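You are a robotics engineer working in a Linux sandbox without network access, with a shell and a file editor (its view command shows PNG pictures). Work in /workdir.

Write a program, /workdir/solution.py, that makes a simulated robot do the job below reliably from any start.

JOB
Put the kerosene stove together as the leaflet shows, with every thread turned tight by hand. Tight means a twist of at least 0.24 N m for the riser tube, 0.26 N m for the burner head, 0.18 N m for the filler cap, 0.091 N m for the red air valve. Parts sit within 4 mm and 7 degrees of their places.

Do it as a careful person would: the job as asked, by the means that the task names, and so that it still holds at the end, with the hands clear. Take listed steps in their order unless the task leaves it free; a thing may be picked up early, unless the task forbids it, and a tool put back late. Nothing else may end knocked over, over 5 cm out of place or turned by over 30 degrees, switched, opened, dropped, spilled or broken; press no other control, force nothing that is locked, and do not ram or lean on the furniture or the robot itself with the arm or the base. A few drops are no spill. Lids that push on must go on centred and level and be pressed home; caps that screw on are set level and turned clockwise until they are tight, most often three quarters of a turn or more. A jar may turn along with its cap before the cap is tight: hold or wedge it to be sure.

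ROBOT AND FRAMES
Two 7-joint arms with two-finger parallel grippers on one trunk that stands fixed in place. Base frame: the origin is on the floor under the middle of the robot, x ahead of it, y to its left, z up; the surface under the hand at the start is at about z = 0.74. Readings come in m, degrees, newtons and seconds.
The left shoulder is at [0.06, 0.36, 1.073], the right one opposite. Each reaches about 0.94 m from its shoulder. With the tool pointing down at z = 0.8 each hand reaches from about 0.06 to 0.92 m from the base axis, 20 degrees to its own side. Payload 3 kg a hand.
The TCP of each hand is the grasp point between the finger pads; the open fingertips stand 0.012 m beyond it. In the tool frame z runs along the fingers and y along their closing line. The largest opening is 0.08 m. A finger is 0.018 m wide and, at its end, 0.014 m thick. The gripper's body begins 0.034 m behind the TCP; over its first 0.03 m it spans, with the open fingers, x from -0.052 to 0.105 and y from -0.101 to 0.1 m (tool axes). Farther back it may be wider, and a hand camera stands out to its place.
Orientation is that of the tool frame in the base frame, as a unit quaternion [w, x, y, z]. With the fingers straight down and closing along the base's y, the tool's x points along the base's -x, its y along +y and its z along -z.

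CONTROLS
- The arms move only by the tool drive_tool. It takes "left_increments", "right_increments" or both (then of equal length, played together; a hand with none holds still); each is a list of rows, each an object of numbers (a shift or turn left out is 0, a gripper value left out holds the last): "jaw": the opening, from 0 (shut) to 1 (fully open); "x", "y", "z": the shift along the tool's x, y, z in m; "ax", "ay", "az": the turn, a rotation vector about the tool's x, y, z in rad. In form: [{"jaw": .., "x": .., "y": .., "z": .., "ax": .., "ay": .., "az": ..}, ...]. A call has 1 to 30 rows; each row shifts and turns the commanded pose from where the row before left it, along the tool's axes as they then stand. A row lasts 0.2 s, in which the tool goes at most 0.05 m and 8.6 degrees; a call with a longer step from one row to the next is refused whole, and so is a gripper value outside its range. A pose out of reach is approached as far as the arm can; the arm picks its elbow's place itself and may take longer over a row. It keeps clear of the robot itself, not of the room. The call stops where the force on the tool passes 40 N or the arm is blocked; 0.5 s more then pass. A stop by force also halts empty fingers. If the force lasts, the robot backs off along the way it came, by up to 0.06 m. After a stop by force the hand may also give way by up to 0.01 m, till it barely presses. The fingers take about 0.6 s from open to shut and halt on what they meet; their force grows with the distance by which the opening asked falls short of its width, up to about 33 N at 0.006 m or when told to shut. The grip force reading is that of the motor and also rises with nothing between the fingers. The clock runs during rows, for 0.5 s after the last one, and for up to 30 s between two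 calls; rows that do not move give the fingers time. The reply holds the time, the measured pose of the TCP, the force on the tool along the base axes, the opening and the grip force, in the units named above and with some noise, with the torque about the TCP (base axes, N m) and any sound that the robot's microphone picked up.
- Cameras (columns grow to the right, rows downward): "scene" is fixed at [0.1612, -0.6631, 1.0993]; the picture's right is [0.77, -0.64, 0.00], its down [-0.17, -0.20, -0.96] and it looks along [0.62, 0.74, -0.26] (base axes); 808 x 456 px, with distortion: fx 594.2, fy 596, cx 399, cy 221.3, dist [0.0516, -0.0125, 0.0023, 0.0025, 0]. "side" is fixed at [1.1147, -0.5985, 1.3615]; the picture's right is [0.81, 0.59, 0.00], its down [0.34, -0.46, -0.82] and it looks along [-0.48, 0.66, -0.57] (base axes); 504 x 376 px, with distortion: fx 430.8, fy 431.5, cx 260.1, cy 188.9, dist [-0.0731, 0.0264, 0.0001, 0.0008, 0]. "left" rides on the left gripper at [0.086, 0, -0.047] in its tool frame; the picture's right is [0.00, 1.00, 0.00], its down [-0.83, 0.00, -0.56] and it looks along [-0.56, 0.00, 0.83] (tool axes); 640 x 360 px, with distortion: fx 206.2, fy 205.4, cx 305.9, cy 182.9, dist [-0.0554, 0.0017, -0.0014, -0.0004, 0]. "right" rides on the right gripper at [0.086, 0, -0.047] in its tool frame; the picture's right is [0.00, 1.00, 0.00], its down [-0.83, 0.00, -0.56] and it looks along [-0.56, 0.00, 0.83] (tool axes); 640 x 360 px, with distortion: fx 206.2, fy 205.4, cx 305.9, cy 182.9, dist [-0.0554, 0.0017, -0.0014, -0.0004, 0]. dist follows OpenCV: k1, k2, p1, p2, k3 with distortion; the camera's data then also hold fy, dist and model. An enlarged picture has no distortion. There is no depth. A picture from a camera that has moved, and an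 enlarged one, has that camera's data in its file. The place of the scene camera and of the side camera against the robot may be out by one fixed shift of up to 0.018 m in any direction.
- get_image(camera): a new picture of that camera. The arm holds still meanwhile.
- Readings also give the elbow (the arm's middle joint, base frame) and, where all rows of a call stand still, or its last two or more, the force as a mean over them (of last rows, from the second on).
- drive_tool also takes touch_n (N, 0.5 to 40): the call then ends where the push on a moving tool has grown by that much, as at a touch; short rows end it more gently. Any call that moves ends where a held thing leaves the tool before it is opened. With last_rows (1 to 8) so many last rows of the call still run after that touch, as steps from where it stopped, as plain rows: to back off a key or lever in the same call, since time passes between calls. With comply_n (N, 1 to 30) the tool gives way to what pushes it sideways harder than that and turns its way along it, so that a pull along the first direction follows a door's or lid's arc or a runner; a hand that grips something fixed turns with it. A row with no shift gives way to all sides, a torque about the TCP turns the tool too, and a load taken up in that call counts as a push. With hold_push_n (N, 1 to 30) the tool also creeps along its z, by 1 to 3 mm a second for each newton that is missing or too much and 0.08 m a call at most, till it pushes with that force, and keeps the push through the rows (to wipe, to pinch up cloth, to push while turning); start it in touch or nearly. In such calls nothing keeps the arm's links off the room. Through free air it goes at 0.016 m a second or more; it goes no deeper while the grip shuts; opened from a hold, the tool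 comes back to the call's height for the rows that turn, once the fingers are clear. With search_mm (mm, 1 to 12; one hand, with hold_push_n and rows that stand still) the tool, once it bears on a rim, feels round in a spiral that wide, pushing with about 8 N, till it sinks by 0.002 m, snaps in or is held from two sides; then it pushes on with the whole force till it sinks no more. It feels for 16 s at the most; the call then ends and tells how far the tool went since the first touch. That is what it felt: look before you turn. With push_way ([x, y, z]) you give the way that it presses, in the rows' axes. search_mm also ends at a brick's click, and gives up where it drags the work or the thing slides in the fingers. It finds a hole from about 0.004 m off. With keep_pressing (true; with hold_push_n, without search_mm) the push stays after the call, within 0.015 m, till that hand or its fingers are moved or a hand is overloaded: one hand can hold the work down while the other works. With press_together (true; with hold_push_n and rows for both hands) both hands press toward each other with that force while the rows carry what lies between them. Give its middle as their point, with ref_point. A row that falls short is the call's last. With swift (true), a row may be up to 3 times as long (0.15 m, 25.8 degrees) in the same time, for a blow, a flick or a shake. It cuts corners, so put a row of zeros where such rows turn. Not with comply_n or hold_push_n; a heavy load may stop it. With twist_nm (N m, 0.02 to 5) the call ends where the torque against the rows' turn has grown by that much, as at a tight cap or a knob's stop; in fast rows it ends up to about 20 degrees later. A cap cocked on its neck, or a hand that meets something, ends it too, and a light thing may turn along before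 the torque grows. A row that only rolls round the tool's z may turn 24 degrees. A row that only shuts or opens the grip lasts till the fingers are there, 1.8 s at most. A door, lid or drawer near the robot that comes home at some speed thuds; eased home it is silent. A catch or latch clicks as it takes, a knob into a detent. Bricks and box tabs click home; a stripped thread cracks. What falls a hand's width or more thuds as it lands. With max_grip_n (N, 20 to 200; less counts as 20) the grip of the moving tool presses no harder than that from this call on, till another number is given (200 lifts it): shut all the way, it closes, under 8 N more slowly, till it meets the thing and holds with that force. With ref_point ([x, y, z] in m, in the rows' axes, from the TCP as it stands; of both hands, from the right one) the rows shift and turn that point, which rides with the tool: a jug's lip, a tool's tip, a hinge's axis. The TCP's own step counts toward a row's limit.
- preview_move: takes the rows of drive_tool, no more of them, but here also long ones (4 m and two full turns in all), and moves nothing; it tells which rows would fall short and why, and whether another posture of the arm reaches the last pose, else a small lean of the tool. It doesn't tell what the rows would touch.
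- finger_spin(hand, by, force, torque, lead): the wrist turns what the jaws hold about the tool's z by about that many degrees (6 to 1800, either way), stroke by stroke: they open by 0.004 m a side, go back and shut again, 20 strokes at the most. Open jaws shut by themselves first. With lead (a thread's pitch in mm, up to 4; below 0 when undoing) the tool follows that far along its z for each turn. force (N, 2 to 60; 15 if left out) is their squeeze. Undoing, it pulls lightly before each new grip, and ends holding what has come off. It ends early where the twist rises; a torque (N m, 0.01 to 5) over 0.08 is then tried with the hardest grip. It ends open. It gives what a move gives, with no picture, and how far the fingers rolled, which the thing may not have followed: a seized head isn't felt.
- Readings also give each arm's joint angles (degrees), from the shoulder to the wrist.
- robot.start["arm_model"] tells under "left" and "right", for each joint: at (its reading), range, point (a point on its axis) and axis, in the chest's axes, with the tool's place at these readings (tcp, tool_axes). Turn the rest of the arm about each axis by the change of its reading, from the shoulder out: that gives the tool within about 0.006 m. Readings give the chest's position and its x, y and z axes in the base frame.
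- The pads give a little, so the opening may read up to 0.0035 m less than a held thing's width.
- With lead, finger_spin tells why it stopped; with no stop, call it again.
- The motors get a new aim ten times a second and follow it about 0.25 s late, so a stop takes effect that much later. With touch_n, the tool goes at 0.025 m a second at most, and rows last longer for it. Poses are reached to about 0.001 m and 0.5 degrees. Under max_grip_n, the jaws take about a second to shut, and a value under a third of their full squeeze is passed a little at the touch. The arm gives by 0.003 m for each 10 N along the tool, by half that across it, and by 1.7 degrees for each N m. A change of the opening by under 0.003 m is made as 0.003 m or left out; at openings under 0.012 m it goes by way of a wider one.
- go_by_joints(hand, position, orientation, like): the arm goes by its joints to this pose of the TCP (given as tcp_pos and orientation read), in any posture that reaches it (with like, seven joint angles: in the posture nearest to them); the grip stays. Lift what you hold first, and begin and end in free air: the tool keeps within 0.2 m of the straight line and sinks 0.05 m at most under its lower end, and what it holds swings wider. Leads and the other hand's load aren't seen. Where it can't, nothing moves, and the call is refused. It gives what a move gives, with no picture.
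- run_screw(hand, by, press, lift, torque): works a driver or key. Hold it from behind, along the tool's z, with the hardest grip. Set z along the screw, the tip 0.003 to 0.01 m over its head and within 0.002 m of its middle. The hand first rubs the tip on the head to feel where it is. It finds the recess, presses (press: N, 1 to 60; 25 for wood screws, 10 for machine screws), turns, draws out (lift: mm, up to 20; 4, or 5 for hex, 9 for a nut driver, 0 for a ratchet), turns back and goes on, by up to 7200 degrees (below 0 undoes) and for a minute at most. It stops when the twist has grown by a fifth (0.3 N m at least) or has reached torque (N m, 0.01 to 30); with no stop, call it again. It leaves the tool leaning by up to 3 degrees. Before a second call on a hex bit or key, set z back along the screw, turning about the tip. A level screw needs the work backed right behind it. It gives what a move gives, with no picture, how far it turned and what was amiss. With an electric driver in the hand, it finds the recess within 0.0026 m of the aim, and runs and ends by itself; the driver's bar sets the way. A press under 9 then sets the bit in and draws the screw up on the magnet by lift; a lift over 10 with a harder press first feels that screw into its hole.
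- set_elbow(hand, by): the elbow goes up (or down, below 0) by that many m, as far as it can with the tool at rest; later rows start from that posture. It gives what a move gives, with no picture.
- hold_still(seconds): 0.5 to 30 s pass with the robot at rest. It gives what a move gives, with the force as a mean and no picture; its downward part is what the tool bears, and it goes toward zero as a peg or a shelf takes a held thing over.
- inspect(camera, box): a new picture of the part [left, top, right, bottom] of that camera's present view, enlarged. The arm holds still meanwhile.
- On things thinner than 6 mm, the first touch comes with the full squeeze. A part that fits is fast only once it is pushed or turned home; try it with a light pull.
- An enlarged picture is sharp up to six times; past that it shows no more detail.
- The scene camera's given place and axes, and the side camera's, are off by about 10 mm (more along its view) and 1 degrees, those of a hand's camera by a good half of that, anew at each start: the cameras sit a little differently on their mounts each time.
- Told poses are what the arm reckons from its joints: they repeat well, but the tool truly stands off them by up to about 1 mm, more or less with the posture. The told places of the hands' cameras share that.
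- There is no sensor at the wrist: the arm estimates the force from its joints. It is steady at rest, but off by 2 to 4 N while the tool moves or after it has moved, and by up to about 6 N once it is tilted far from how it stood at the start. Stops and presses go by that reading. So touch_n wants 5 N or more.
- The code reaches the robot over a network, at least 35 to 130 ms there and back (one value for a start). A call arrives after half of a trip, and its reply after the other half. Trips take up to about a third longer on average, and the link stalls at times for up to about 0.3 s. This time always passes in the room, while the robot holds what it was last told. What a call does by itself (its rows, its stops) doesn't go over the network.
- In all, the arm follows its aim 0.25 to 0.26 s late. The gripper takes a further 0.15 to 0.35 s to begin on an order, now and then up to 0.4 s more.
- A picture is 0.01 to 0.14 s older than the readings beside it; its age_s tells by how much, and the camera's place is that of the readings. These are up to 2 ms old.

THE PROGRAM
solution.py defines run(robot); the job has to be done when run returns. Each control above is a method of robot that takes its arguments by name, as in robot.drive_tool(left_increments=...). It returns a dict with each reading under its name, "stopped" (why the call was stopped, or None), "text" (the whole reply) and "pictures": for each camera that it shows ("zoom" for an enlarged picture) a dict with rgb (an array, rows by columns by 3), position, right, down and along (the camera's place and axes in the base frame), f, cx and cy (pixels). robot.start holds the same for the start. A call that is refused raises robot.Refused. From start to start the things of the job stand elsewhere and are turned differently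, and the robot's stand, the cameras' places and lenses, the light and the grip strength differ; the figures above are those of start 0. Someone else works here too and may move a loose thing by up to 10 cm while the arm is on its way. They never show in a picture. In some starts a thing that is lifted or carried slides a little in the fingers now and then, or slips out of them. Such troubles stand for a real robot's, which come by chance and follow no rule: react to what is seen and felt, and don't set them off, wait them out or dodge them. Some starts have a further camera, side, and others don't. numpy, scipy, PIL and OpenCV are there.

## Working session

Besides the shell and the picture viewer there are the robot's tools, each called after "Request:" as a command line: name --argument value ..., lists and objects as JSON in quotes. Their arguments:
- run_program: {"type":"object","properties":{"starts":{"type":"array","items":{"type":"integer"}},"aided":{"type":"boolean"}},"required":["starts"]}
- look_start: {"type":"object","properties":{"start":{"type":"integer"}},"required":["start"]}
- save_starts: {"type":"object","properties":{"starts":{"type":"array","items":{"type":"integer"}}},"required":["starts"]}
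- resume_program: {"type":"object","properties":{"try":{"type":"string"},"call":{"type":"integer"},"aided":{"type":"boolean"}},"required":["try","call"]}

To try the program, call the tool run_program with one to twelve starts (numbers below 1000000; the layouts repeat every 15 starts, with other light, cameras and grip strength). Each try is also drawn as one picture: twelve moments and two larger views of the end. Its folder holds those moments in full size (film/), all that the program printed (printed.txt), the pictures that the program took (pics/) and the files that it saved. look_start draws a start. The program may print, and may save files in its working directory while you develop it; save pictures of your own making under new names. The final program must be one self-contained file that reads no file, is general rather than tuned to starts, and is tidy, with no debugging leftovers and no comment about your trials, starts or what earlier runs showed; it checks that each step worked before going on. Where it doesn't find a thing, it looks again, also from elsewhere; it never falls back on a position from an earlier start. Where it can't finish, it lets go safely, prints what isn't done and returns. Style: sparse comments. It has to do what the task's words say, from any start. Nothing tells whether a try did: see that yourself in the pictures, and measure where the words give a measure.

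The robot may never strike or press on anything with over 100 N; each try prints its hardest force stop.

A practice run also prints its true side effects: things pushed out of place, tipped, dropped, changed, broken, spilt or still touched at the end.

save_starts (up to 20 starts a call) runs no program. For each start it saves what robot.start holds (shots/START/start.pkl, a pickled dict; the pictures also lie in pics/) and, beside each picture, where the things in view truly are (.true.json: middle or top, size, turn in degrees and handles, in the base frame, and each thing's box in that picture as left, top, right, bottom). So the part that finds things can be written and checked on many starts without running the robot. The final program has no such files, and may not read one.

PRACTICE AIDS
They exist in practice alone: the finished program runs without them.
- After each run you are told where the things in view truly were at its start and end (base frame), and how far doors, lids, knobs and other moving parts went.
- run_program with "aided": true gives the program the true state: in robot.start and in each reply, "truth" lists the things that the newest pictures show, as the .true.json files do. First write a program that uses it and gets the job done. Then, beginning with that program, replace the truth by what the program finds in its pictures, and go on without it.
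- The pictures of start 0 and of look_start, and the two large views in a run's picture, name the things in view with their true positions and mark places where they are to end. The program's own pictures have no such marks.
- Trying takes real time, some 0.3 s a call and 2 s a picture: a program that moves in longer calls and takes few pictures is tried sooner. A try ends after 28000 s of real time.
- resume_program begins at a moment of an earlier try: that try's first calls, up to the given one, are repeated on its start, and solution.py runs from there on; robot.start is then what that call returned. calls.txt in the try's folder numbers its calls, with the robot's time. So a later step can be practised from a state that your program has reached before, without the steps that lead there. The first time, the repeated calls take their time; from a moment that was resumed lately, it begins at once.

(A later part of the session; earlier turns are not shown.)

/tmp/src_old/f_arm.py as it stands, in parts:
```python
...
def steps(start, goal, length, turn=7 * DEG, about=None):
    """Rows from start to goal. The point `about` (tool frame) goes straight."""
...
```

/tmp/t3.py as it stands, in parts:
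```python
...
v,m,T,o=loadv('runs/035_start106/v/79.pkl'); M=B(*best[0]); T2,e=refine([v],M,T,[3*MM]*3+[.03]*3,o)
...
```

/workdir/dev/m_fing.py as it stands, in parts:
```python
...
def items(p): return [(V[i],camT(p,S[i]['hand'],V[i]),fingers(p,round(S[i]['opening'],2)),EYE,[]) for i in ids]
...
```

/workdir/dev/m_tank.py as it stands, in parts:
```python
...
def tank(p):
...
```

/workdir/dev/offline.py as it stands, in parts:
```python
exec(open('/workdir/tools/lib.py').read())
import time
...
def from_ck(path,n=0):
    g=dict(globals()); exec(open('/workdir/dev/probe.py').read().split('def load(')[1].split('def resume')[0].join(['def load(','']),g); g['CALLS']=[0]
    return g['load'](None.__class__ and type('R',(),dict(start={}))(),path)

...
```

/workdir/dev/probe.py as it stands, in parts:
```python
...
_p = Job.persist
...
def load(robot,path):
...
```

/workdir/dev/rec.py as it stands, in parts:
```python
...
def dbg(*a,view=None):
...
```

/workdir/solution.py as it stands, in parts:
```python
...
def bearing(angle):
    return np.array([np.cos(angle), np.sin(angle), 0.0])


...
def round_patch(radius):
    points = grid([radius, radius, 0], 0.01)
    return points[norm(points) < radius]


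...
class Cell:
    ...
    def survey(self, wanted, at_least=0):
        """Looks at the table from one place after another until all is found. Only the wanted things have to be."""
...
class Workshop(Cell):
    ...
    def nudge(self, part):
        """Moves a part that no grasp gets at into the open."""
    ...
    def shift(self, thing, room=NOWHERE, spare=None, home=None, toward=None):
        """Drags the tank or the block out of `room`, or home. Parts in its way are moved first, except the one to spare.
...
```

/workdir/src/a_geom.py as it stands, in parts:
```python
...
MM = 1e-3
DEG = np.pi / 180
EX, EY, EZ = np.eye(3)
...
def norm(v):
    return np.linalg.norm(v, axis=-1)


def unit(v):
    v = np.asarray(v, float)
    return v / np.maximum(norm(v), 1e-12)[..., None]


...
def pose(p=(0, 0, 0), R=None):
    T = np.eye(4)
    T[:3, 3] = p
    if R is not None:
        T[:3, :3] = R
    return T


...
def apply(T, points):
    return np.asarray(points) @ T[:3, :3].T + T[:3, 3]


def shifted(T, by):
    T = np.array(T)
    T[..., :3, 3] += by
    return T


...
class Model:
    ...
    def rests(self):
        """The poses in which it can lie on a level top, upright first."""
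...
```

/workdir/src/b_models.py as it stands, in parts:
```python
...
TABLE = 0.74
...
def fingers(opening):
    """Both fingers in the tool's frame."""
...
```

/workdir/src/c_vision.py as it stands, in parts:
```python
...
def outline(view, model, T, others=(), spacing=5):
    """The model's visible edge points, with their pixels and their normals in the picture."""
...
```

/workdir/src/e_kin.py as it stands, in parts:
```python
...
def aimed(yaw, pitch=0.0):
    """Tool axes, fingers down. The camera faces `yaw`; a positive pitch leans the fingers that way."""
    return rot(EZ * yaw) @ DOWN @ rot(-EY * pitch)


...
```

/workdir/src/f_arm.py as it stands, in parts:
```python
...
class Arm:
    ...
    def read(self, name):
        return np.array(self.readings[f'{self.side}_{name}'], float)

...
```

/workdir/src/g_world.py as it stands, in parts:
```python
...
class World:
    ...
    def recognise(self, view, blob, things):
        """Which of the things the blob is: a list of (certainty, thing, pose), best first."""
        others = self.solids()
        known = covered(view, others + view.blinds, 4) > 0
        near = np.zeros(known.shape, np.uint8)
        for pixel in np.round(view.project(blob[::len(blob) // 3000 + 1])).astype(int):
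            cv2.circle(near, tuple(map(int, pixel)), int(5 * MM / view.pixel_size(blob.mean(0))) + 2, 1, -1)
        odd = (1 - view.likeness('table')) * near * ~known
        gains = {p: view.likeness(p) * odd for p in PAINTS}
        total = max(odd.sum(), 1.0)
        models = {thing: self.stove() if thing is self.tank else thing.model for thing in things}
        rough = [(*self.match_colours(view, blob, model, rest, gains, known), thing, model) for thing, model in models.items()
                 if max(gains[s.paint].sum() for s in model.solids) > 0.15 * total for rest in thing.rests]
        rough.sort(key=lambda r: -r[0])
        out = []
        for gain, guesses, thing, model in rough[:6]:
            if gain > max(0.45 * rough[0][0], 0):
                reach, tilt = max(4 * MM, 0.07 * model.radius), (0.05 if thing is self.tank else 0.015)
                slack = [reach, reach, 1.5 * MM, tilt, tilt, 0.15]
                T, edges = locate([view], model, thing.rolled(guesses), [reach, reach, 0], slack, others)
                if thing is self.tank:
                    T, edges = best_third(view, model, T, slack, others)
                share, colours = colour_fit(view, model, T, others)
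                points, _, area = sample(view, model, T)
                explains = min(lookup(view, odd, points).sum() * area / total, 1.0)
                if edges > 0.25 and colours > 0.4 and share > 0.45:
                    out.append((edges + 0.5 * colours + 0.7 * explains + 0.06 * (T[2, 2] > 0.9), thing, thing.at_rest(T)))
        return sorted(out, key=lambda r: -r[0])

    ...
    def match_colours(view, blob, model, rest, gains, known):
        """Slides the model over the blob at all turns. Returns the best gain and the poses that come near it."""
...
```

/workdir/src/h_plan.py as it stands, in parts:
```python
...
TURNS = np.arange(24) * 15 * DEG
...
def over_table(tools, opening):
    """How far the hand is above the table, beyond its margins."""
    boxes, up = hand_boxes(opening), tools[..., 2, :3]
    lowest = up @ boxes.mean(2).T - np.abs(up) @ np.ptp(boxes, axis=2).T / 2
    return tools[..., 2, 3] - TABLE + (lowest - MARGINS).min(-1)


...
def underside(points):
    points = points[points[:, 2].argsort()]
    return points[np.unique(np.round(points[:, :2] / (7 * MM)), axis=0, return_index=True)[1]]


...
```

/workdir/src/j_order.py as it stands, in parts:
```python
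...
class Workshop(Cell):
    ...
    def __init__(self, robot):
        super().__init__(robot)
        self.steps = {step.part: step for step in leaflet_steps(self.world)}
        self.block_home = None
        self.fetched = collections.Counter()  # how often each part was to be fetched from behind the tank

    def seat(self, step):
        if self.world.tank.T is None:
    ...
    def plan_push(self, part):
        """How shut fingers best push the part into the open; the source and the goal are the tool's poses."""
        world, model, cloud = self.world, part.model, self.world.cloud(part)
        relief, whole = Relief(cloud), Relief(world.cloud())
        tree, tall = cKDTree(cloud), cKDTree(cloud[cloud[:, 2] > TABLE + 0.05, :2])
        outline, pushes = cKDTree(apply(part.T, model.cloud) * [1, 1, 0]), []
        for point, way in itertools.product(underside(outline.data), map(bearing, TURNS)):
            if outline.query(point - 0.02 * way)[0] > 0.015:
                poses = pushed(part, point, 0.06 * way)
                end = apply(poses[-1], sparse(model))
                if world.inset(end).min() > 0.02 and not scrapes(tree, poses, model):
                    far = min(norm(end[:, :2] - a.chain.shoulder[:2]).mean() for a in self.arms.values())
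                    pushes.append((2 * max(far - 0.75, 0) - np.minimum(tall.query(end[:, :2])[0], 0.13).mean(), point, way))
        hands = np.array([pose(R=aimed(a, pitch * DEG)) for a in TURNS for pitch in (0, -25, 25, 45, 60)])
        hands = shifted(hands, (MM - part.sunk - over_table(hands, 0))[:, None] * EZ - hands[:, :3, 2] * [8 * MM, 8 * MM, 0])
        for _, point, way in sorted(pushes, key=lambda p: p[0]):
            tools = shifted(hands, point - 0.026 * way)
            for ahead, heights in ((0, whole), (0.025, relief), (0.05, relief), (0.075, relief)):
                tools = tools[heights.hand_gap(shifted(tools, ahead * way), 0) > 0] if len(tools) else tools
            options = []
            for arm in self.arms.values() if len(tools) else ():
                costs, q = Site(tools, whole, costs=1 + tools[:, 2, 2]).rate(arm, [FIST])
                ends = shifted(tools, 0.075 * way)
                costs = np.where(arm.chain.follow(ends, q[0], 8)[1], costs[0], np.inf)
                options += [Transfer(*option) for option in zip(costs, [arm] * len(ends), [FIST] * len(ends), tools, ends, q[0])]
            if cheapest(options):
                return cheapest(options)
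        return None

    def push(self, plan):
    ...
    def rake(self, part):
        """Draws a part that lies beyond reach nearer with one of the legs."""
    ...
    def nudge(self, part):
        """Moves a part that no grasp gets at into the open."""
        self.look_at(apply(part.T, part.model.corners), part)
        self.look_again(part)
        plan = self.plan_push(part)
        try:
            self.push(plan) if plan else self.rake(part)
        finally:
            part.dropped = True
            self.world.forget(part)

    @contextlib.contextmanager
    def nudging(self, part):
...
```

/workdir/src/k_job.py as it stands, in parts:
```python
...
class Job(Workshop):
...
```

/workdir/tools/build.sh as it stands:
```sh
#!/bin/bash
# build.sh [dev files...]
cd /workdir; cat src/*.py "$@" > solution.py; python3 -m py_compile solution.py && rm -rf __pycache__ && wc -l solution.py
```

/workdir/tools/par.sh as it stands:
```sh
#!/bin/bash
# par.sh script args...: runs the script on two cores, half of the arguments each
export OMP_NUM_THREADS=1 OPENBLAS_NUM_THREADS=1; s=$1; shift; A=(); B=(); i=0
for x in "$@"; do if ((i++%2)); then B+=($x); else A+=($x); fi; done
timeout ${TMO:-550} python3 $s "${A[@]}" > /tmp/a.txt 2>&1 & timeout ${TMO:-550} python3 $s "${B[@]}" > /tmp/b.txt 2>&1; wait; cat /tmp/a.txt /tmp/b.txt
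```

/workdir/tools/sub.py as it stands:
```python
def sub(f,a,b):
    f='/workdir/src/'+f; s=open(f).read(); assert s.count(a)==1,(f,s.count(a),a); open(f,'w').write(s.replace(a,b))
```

```bash
cd /workdir && python3 - <<'E'
exec(open('tools/sub.py').read())
sub('j_order.py',"for pitch in (0, -25, 25, 45, 60)])","for pitch in (0, 25, -25, -40, -50)])")
sub('j_order.py',"""        self.fetched = collections.Counter()  # how often each part was to be fetched from behind the tank
""","""        self.fetched = collections.Counter()  # how often each part was to be fetched from behind the tank
        self.pushes = []  # where a part lay, and the way in which it was pushed
""")
sub('j_order.py',"""        for point, way in itertools.product(underside(outline.data), map(bearing, TURNS)):
            if outline.query(point - 0.02 * way)[0] > 0.015:
""","""        in_vain = [way for place, way in self.pushes if norm(place - part.middle) < 0.012]
        for point, way in itertools.product(underside(outline.data), map(bearing, TURNS)):
            if outline.query(point - 0.02 * way)[0] > 0.015 and all(way @ other < 0.6 for other in in_vain):
""")
sub('j_order.py',"""        plan = self.plan_push(part)
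        try:
            self.push(plan) if plan else self.rake(part)
""","""        plan = self.plan_push(part)
        try:
            if plan:
                self.pushes.append((part.middle, unit((plan.goal - plan.source)[:3, 3])))
                self.push(plan)
            else:
                self.rake(part)
""")
exec(open('/workdir/tools/lib.py').read())
for p in (0,25,-25,-40,-50):
    T=pose(R=aimed(0,p*DEG)); T=shifted(T,(MM-over_table(T,0))*EZ)
    print(p,'lowest finger point over table, mm:',round((apply(T,fingers(0).cloud)[:,2].min()-TABLE)/MM,1))
E
grep -v "leaflet\|traced\|CHECKPOINT\|calibrated\|explore\|rivals\|twist\| tank 0\|fitted" runs/040_start71/log.txt | awk '/take leg 3/{f=1} f' | tail -n +8 | head -30 | cut -c1-200; echo; grep -B8 -A12 "MISHAP" runs/040_start117/log.txt | cut -c1-200; grep -h nudge runs/03[5-9]*/log.txt runs/040_start{71,105,110,112,101,42}/log.txt | grep -v SCEN | awk '{print $NF}' | sort | uniq -c
```

```text
0 lowest finger point over table, mm: 4.7
25 lowest finger point over table, mm: 4.7
-25 lowest finger point over table, mm: 5.4
-40 lowest finger point over table, mm: 5.6
-50 lowest finger point over table, mm: 5.4
#1120 1787s/2166 measure pan ring 0.58 0.5 [1.82 -0.79 1.83] [792.95 155.88 749.95] [v129]
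#1120 1787s/2168 MISHAP the pan ring cannot be reached 
#1126 1794s/2174 blob [785.74 157.33] 1794 ('pan ring', 1.94, ([794.62, 155.53, 746.57]), 0) 
#1126 1794s/2174 take pan ring left 1.53 pitch 0 [0. 57.3 14.8] lean 0 0 goal [662.75 -19.5 940.28] 0 
#1133 1812s/2186 measure pan ring 0.73 0.77 [-1.32 -0.04 0.15] [793.31 155.51 740.42] [v131]
#1135 1819s/2189 at grasp [0.34 -0.22 -0.16] [0.4 1.3 0. ] 
#1136 1820s/2191 gripped 40.8 41.6 34.7 [-0.7 1.6 1.7] 
#1144 1835s/2209 in hand pan ring 0.66 0.66 [-0.09 0.46 -0.94] [0.22 -0.05 0.01] [v132]
#1148 1839s/2214 above [-0.16 -0.14 -0.11] [-0.2 0.6 -4.1] 
#1150 1844s/2222 inserted 0.1 [-0.35 -0.06 0.15] [-0.6 -0.1 -1.5] 

#499 842s/1136 fitted air valve 0.33 0.75 [0.37 0.03 1.31] 0.7 [v49]
#505 856s/1151 twist 180 -0.4 [-1.1 -2.2 7.4] -0.13 11.2 None 
#510 861s/1157 tank 0.47 [0.08 -0.09 0.2 ] [-0.05 -0.02 -0.06] [653.25 -160.09 740.17] [v50]
#511 861s/1160 fitted air valve 0.29 0.74 [0.35 0.25 0.87] 1.5 [v51]
#516 875s/1175 twist 180 -0.3 [-2.1 -0.7 6.3] -0.07 11.2 None 
#521 881s/1181 dragged? 0.46 0.46 -0.03487418581653105 
#521 881s/1181 tank 0.47 [-0.21 -0.23 0.06] [0.03 0.01 -0.05] [653.04 -160.32 740.23] [v52]
#522 881s/1184 fitted air valve 0.28 0.75 [0.25 0.01 0.5 ] 0.5 [v53]
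#524 886s/1186 MISHAP the air valve is not to be seen down on its seat 
#531 893s/1192 tank 0.49 [-0.08 -0.08 -0.46] [-0.12 -0.05 -0.03] [652.95 -160.4 739.77] [v54]
#532 893s/1193 fitted air valve 0.47 0.63 [-0.14 0.15 0.93] 0.2 [v55]
#532 893s/1193 CHECKPOINT tighten air valve 
#532 893s/1193 tighten air valve right 0.99 180 [0. 0. 14.2] 
#539 902s/1201 tank 0.48 [0.11 0.43 -0.18] [0.18 0.05 0.08] [653.07 -159.97 739.59] [v56]
#540 902s/1202 fitted air valve 0.33 0.79 [-0.86 -0.11 1.52] 0.3 [v57]
#542 907s/1203 at grasp [0.26 -0.16 1.03] [1.4 -1. 0.4] 
#544 909s/1206 gripped 11.2 11.6 35.4 [0.2 -1.2 -0.8] 
#545 917s/1222 twist 179 -0.3 [-5.1 0.1 6.8] 0.17 11.1 None 
#550 923s/1228 tank 0.47 [0.42 -0.58 0.56] [-0.07 -0.04 -0.07] [653.49 -160.55 740.15] [v58]
#551 923s/1232 fitted air valve 0.32 0.68 [-3.81 -0.14 1.77] 1.6 [v59]
#557 934s/1241 twist 31 -0.6 [2. -0.5 -0.2] 0.26 10.8 stopped in row 7 (right hand): the torque grew by the amount asked; th 
      3 0
      2 25
      2 60
```

```bash
cd /workdir && grep -n "pan ring" runs/040_start71/log.txt | cut -c1-220 | head -30; grep "nudge" runs/035*/log.txt | grep -v SCEN | cut -c1-150
```

```text
7:#23 22s/40 blob [786.15 157.39] 1778 ('pan ring', 1.93, ([794.64, 155.56, 746.38]), 0) 
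356:#926 1485s/1859 gone pan ring [v107]
357:#927 1485s/1861 blob [792.86 138. ] 5256 ('pan ring', 1.79, ([790.55, 156.5 , 741.48]), 180) 
359:#928 1485s/1863 measure pan ring 0.68 0.85 [0.59 0.19 -0.66] [791.17 156.69 748.12] [v108]
430:#1108 1759s/2151 CHECKPOINT carry_out pan ring 
432:#1120 1787s/2166 measure pan ring 0.58 0.5 [1.82 -0.79 1.83] [792.95 155.88 749.95] [v129]
433:#1120 1787s/2168 MISHAP the pan ring cannot be reached 
434:#1126 1794s/2174 blob [785.74 157.33] 1794 ('pan ring', 1.94, ([794.62, 155.53, 746.57]), 0) 
435:#1126 1794s/2174 take pan ring left 1.53 pitch 0 [0. 57.3 14.8] lean 0 0 goal [662.75 -19.5 940.28] 0 
436:#1133 1812s/2186 explore pan ring 0.73 [1. 0.76] 0 False [793.29 155.5 747.73] [-0. -0. 1.] [(792, 169, 747, 0)] [v130]
438:#1133 1812s/2186 measure pan ring 0.73 0.77 [-1.32 -0.04 0.15] [793.31 155.51 740.42] [v131]
444:#1144 1835s/2209 in hand pan ring 0.66 0.66 [-0.09 0.46 -0.94] [0.22 -0.05 0.01] [v132]
448:#1155 1849s/2226 fitted pan ring 0.73 0.6 [0.3 -0.19 -0.72] 0.1 [v134]
runs/035_start102/log.txt:#223 401s/634 nudge strainer left [727.5 -51.46 814.98] [690. 13.49 814.98] 60 
runs/035_start103/log.txt:#431 685s/954 nudge riser tube left [605.15 -148.23 755.1 ] [585.74 -220.67 755.1 ] 0 
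runs/035_start103/log.txt:#735 1183s/1634 nudge inner flame cap right [726.54 -95.62 815.3 ] [689.04 -160.58 815.3 ] 60 
runs/035_start104/log.txt:#1169 1876s/2489 nudge pan ring left [795.04 366.53 754.36] [795.04 441.53 754.36] 0 
runs/035_start109/log.txt:#72 128s/303 nudge air valve left [703.39 231.89 757.84] [683.98 304.33 757.84] 25 
runs/035_start112/log.txt:#830 1344s/1791 nudge burner head left [588.7 -123.85 757.79] [626.2 -58.9 757.79] 25 
runs/035_start112/log.txt:#983 1609s/2181 nudge inner flame cap right [594.57 15.92 755.46] [669.57 15.92 755.46] 0 
```

```bash
cd /workdir && python3 - <<'E'
exec(open('tools/sub.py').read())
sub('g_world.py',"""        rough = [(*self.match_colours(view, blob, model, rest, gains, known), thing, model) for thing, model in models.items()
                 if max(gains[s.paint].sum() for s in model.solids) > 0.15 * total for rest in thing.rests]
""","""        rough = [(*self.match_colours(view, blob, model, rest, gains, known), thing, model) for thing, model in models.items()
                 if max(gains[s.paint].sum() for s in model.solids) > 0.15 * total
                 for rest in (thing.rests if thing.dropped or thing is not self.ring else thing.rests[:1])]
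""")
E
cat > dev/t_72.py <<'E'
import sys; sys.argv=['x']; exec(open('/workdir/dev/t_rake.py').read())
p=[p for p in sorted(glob.glob('/workdir/runs/040_start72/ck/*.pkl'),key=lambda p:int(p.split('/')[-1][:-4])) if 'air valve' in pickle.load(open(p,'rb'))['tag']][0]
job=from_ck(p); w=job.world; v=w.valve; v.T=shifted(v.T,(np.array([.909,.151,0])-v.middle)*[1,1,0])
for k in range(5):
    plan=job.plan_push(v)
    if not plan: print('none',flush=True); break
    print(plan.arm.side,(plan.source[:3,3]/MM).round(),(plan.goal[:3,3]/MM).round(),round(np.arccos(-plan.source[2,2])/DEG),flush=True)
    job.pushes.append((v.middle,unit((plan.goal-plan.source)[:3,3])))
job.pushes=[]; Job.tighten=lambda *a:None; print(_p(job,job.carry_out,job.steps[v],tries=2),LOG,flush=True)
E
python3 dev/t_72.py; TMO=420 tools/par.sh dev/t_rake.py 2 5 9 11 18 19 21 23 25 27 29 31 33 35 39 41 | cut -c1-260
```

```text
left [925. 178. 758.] [860. 140. 758.] 40
left [897. 120. 758.] [897. 195. 758.] 40
left [903. 189. 758.] [903. 114. 758.] 40
none
True ['push', '(air valve 3.0/-70)']
ok    2 r89 air valve at [947.   7.] far 954 gap 21 tilt 90 58s make way air valve [tank]; shift tank [743, 116] [773, 341] 0 [pan ring]; relay pan ring l3.2 to [0.72 0.57] tilt 0; SWEEP leg 1 l p40 h131 e-2 to [883. -57.]; make way air valve [block]; shift bl
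ok    9 r96 wind guard at [979. 232.] far 928 gap 62 tilt 90 8s SWEEP leg 1 l p40 h131 e-2 to [873. 181.]; (wind guard 1.8/70)
ok    18 r93 filler cap at [944.  74.] far 929 gap 38 tilt 90 21s make way filler cap [tank]; shift tank [786, 178] [816, 283] -35 []; SWEEP leg 1 l p40 h131 e-2 to [904. 193.]; make way filler cap [tank]; shift tank [816, 283] [681, 268] 0 []; relay filler ca
ok    21 r96 riser tube at [969. 285.] far 912 gap 118 tilt 0 7s SWEEP leg 1 l p40 h131 e-2 to [865. 230.]
ok    25 r88 filler cap at [ 987. -403.] far 928 gap 114 tilt 0 11s SWEEP leg 3 r p50 h137 e-2 to [ 921. -348.]; make way filler cap [block]; shift block [823, -295] [793, -235] 0 [burner head]; relay burner head r1.1 to [ 0.7  -0.46] tilt 0; shift block [793,
ok    29 r92 spirit cup at [968. 286.] far 911 gap 52 tilt 180 14s shift block [860, -177] [845, -57] 0 []; SWEEP leg 1 l p40 h131 e-2 to [861. 237.]; relay spirit cup l8.6 to [0.63 0.38] tilt 100; shift block [845, -57] [860, -177] 0 []
ok    33 r96 wind guard at [949. -45.] far 943 gap 3 tilt 0 13s make way wind guard [tank]; shift tank [697, 36] [712, 261] 0 [pan ring]; relay pan ring l3.2 to [0.74 0.51] tilt 0; SWEEP leg 1 l p50 h137 e-2 to [879. -96.]; make way wind guard [block]; shift b
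ok    39 r90 outer flame cap at [ 973. -330.] far 913 gap 95 tilt 180 16s make way outer flame cap [block]; shift block [827, -272] [827, -227] 0 []; SWEEP leg 1 r p40 h131 e-2 to [ 937. -295.]; make way outer flame cap [block]; shift block [827, -227] [812, -
ok    5 r92 spirit cup at [ 974. -451.] far 919 gap 101 tilt 90 10s SWEEP leg 3 r p40 h131 e-2 to [ 916. -401.]; relay spirit cup r2.9 to [ 0.78 -0.44] tilt 90
ok    11 r98 filler cap at [956.  30.] far 955 gap 25 tilt 90 28s make way filler cap [tank]; shift tank [726, -10] [756, 260] 0 [riser tube, pan ring]; relay riser tube l0.6 to [0.72 0.55] tilt 0; relay pan ring l3.2 to [0.8  0.45] tilt 0; SWEEP leg 1 l p40 h
ok    19 r94 air valve at [934.  75.] far 919 gap 43 tilt 0 15s make way air valve [outer flame cap]; relay outer flame cap l0.8 to [0.75 0.57] tilt 0; SWEEP leg 1 l p40 h131 e-2 to [813.  44.]; (air valve 4.5/-10)
ok    23 r98 burner head at [924.  73.] far 910 gap 42 tilt 137 23s SWEEP leg 1 l p40 h131 e-2 to [846.  28.]; make way burner head [tank]; shift tank [722, -8] [632, -38] 0 [spirit cup]; relay spirit cup l1.3 to [0.7  0.27] tilt 0; relay burner head l4.1 to [
ok    27 r90 plunger at [ 977. -249.] far 924 gap 95 tilt 80 37s make way plunger [block]; shift block [826, -272] [826, -152] 0 [spirit cup]; relay spirit cup r2.8 to [ 0.64 -0.51] tilt 0; SWEEP leg 3 r p40 h131 e-2 to [ 941. -214.]; make way plunger [block];
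ok    31 r94 inner flame cap at [ 999. -446.] far 943 gap 187 tilt 0 6s SWEEP leg 1 r p40 h131 e-2 to [ 908. -360.]
ok    35 r98 filler cap at [ 937. -133.] far 906 gap 25 tilt 0 36s make way filler cap [block, plunger, wind guard, burner head]; make way burner head [block]; shift block [716, -241] [671, -241] 0 []; relay burner head r2.6 to [ 0.75 -0.46] tilt 0; relay wind
ok    41 r92 strainer at [ 993. -220.] far 944 gap 60 tilt 180 27s make way strainer [block]; shift block [860, -177] [860, -12] -35 [outer flame cap]; make way outer flame cap [plunger]; relay plunger r1.1 to [ 0.69 -0.42] tilt 0; relay outer flame cap r2.0 t
```

```bash
cd /workdir && rm -rf bak/src_037wip && cp -r src bak/src_041 && cat > dev/scen.py <<'E'
# dev: forces rarely used recoveries
SC=dict(rng=None,done=set()); PITCHES=[0, 25, -25, -40, -50]
_carry=Job.carry_out
def _scen(self,step):
    w,part=self.world,step.part
    if SC['rng'] is None: SC['rng']=np.random.default_rng(int(abs(w.tank.T[0,3])*1e7))
    if part not in SC['done']:
        SC['done'].add(part); r=SC['rng'].random()
        if part is w.burner and r<0.5:
            dbg('SCENARIO drag with cup on'); a=SC['rng'].uniform(0,6.28)
            self.shift(w.tank,round_patch(0.02)+w.tank.T[:3,3]+bearing(a)*0.06)
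        elif part in(w.valve,w.inner_cap,w.strainer,w.outer_cap,w.plunger) and r<0.22:
            dbg('SCENARIO nudge',part.name); self.survey([part]); PITCHES[:]=[-40,-50] if r<.11 else [-50]
            try: self.nudge(part)
            finally: PITCHES[:]=[0, 25, -25, -40, -50]
    return _carry(self,step)
_scen.__name__='carry_out'
Job.carry_out=_scen
E
tools/build.sh dev/rec.py dev/probe.py dev/scen.py && sed -i 's/for pitch in (0, 25, -25, -40, -50)\])/for pitch in PITCHES])/' solution.py && grep -c "in PITCHES" solution.py
```

```text
2751 solution.py
1
```

```bash
cd /workdir && ls && wc -l solution.py && head -c 1500 solution.py && tail -n 60 solution.py && cat tools/final.sh tools/build.sh
```

```text
bak
dev
pics
runs
shots
solution.py
src
start0
tools
view
2751 solution.py
"""Assembles the kerosene stove in the order of its leaflet.

Every part has a 3-D model. The hand cameras are calibrated on the fingers, parts are found by
colour and measured by fitting their models to the edges in enlarged pictures. Grasps and paths
are chosen with a model of the arms and of the things on the table.
"""
import collections
import contextlib
import functools
import itertools

import cv2
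import numpy as np
from scipy.spatial import ConvexHull, cKDTree
from scipy.spatial.transform import Rotation

MM = 1e-3
DEG = np.pi / 180
EX, EY, EZ = np.eye(3)
EYE = np.eye(4)


# ---------------------------------------------------------------- poses

def norm(v):
    return np.linalg.norm(v, axis=-1)


def unit(v):
    v = np.asarray(v, float)
    return v / np.maximum(norm(v), 1e-12)[..., None]


def rot(vector):
    return cv2.Rodrigues(np.asarray(vector, float))[0]


def rotvec(R):
    return Rotation.from_matrix(R).as_rotvec()


def pose(p=(0, 0, 0), R=None):
    T = np.eye(4)
    T[:3, 3] = p
    if R is not None:
        T[:3, :3] = R
    return T


inv = np.linalg.inv


def apply(T, points):
    return np.asarray(points) @ T[:3, :3].T + T[:3, 3]


def shifted(T, by):
    T = np.array(T)
    T[..., :3, 3] += by
    return T


def turned(T, vector, about):
    R = rot(vector)
    return pose(about + R @ (T[:3, 3] - about), R @ T[:3, :3])


def between(start, goal, count, about=np.zeros(3)):
    """Poses from start to goal in so many steps. The point `about` goes strai    r=_drive(self,control,**k); s=r.get('stopped')
    extra=[l for l in r['text'].split('\n') if re.search('sound|crack|thud|click|heard',l,re.I)]
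    if extra or s and not re.search('torque grew|force on the tool changed',s): dbg('STOP',control,s,*extra)
    return r
Arm.call=_stops
def save(job,tag):
    w=job.world; os.makedirs('ck',exist_ok=True)
    st=dict(tag=tag,things=[(t.local,t.base and t.base.name,t.certainty) for t in w.things],top=w.top,tight=[t.name for t in job.finished],home=job.block_home,arm=job.arm.side,out=[a.side for a in job.out],
            arms={s:(a.mount,a.table_tone,a.offset,a.lens) for s,a in job.arms.items()},readings={k:v for k,v in job.arm.readings.items() if k not in('pictures','truth')},calls=CALLS[0],told={s:a.told for s,a in job.arms.items()},dropped=[t.dropped for t in w.things])
    pickle.dump(st,open(f'ck/{CALLS[0]}.pkl','wb')); dbg('CHECKPOINT',tag)
_p = Job.persist
def _persist(s,task,*a,tries=0):
    if not s.held: save(s,task.__name__+' '+(a[0].part.name if a and isinstance(a[0],Step) else ''))
    return _p(s,task,*a,tries=min(tries or 9,TRIES))
TRIES=9
Job.persist=_persist
_t=Job.tighten
def _tighten(s,step): save(s,'tighten '+step.part.name); return _t(s,step)
Job.tighten=_tighten
def load(robot,path):
    st=pickle.load(open(path,'rb')); CALLS[0]=st['calls']
    real=robot.start
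    class Proxy:
        start=dict(st['readings'],pictures={s:v[3] for s,v in st['arms'].items()})
        def __getattr__(self,k): return getattr(robot,k)
    job=Job(Proxy()); w=job.world; by={t.name:t for t in w.things}
    for t,(local,base,c) in zip(w.things,st['things']): t.local,t.base,t.certainty=local,by.get(base),c
    w.top=st['top']; w.leaflet_views=[None]*4; [setattr(by[n],'finished',True) for n in st['tight']]; job.block_home=st['home']
    job.arm=job.arms[st['arm']]; job.out={job.arms[s] for s in st['out']}
    for s,(m,tone,off,_) in st['arms'].items(): a=job.arms[s]; a.mount,a.table_tone,a.offset=m,tone,off; a.told=st.get('told',{}).get(s,MOUNT)
    for t,d in zip(w.things,st.get('dropped',[])): t.dropped=d
    for t in (w.riser,w.burner):
        if t in job.finished: w.hold_tank_by(t)
    return job
def resume(robot,path,last=None):
    job=load(robot,path)
    for step in job.steps.values():
        if step.part not in job.finished and not job.persist(job.carry_out,step) or step.part.name==last: break
    else:
        if job.block_home is not None: job.persist(job.return_block)
        job.persist(job.park)
    print([s.part.name for s in job.steps.values() if s.part not in job.finished])
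# dev: forces rarely used recoveries
SC=dict(rng=None,done=set()); PITCHES=[0, 25, -25, -40, -50]
_carry=Job.carry_out
def _scen(self,step):
    w,part=self.world,step.part
    if SC['rng'] is None: SC['rng']=np.random.default_rng(int(abs(w.tank.T[0,3])*1e7))
    if part not in SC['done']:
        SC['done'].add(part); r=SC['rng'].random()
        if part is w.burner and r<0.5:
            dbg('SCENARIO drag with cup on'); a=SC['rng'].uniform(0,6.28)
            self.shift(w.tank,round_patch(0.02)+w.tank.T[:3,3]+bearing(a)*0.06)
        elif part in(w.valve,w.inner_cap,w.strainer,w.outer_cap,w.plunger) and r<0.22:
            dbg('SCENARIO nudge',part.name); self.survey([part]); PITCHES[:]=[-40,-50] if r<.11 else [-50]
            try: self.nudge(part)
            finally: PITCHES[:]=[0, 25, -25, -40, -50]
    return _carry(self,step)
_scen.__name__='carry_out'
Job.carry_out=_scen
#!/bin/bash
cd /workdir; cat src/*.py | grep -v '#D$' > solution.py; python3 -m py_compile solution.py && rm -rf __pycache__ && wc -l solution.py; grep -n "dbg\|probe" solution.py
#!/bin/bash
# build.sh [dev files...]
cd /workdir; cat src/*.py "$@" > solution.py; python3 -m py_compile solution.py && rm -rf __pycache__ && wc -l solution.py
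```

```bash
cd /workdir; grep -rIl "07:05" . 2>/dev/null | head; ls -lt --time-style=full-iso runs | head -20; diff -r src bak/src_041 && echo same
```

```text
total 612
drwxr-xr-x 6 agent agent 4096 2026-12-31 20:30:26.040016006 +0000 040_start112
drwxr-xr-x 6 agent agent 4096 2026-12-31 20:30:24.372015935 +0000 040_start117
drwxr-xr-x 6 agent agent 4096 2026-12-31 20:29:30.956013682 +0000 040_start105
drwxr-xr-x 6 agent agent 4096 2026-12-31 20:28:51.968012038 +0000 040_start72
drwxr-xr-x 6 agent agent 4096 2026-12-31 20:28:47.216011837 +0000 040_start42
drwxr-xr-x 6 agent agent 4096 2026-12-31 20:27:55.888009672 +0000 040_start71
drwxr-xr-x 6 agent agent 4096 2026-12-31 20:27:50.924009463 +0000 040_start45
drwxr-xr-x 6 agent agent 4096 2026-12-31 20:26:58.524007253 +0000 040_start66
drwxr-xr-x 6 agent agent 4096 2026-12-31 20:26:54.348007077 +0000 040_start110
drwxr-xr-x 6 agent agent 4096 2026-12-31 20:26:52.100006982 +0000 040_start121
drwxr-xr-x 6 agent agent 4096 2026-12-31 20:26:47.676006795 +0000 040_start101
drwxr-xr-x 6 agent agent 4096 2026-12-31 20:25:32.924003642 +0000 040_start108
drwxr-xr-x 6 agent agent 4096 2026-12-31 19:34:09.655873595 +0000 039_start121
drwxr-xr-x 6 agent agent 4096 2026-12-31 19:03:58.859797219 +0000 037_start54
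drwxr-xr-x 6 agent agent 4096 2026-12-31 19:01:59.959792204 +0000 037_start18
drwxr-xr-x 6 agent agent 4096 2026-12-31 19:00:19.375787962 +0000 037_start20
drwxr-xr-x 6 agent agent 4096 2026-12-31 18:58:46.143784029 +0000 037_start57
drwxr-xr-x 6 agent agent 4096 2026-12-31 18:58:37.859783680 +0000 037_start58
drwxr-xr-x 6 agent agent 4096 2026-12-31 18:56:36.291778552 +0000 037_start55
same
```

```bash
cd /workdir && tools/final.sh; cp solution.py bak/solution_041_clean.py; grep -n "truth\|pickle\|open(" solution.py; python3 -m pyflakes solution.py 2>&1 | head; tail -n 40 solution.py
```

```text
2612 solution.py
python3.13: No module named pyflakes
                return True
            except Mishap as mishap:
                print(f'Mishap: {mishap}.')
                tries -= 0.25 if isinstance(mishap, Slip) else 1
                bumped = isinstance(mishap, Bump)
        return False

    def carry_out(self, step):
        part = step.part
        if part.fitted or part.T is None and part in self.unseen:
            self.review(step)
        if not part.fitted:
            self.place(step)
        if step.twist:
            self.tighten(step)
        else:
            self.check_fit(step)
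        part.local, part.finished = spun_like(step.seat, part.local), True
        if part in (self.world.riser, self.world.burner):
            self.world.hold_tank_by(part)

    def work(self):
        for arm in self.arms.values():
            self.persist(arm.calibrate, tries=3)
        self.persist(self.survey, self.world.things, 4, tries=2)
        self.persist(self.prepare)
        for step in self.steps.values():
            self.persist(self.return_block, tries=1)
            if not self.persist(self.carry_out, step):
                break
        if not self.persist(self.return_block, tries=3):
            print('The block is not back in its place.')
        self.persist(self.park, tries=3)


def run(robot):
    job = Job(robot)
    job.work()
    undone = [part.name for part in job.steps if not part.finished]
    print('Not done: ' + ', '.join(undone) + '.' if undone else 'The stove is put together.')
```

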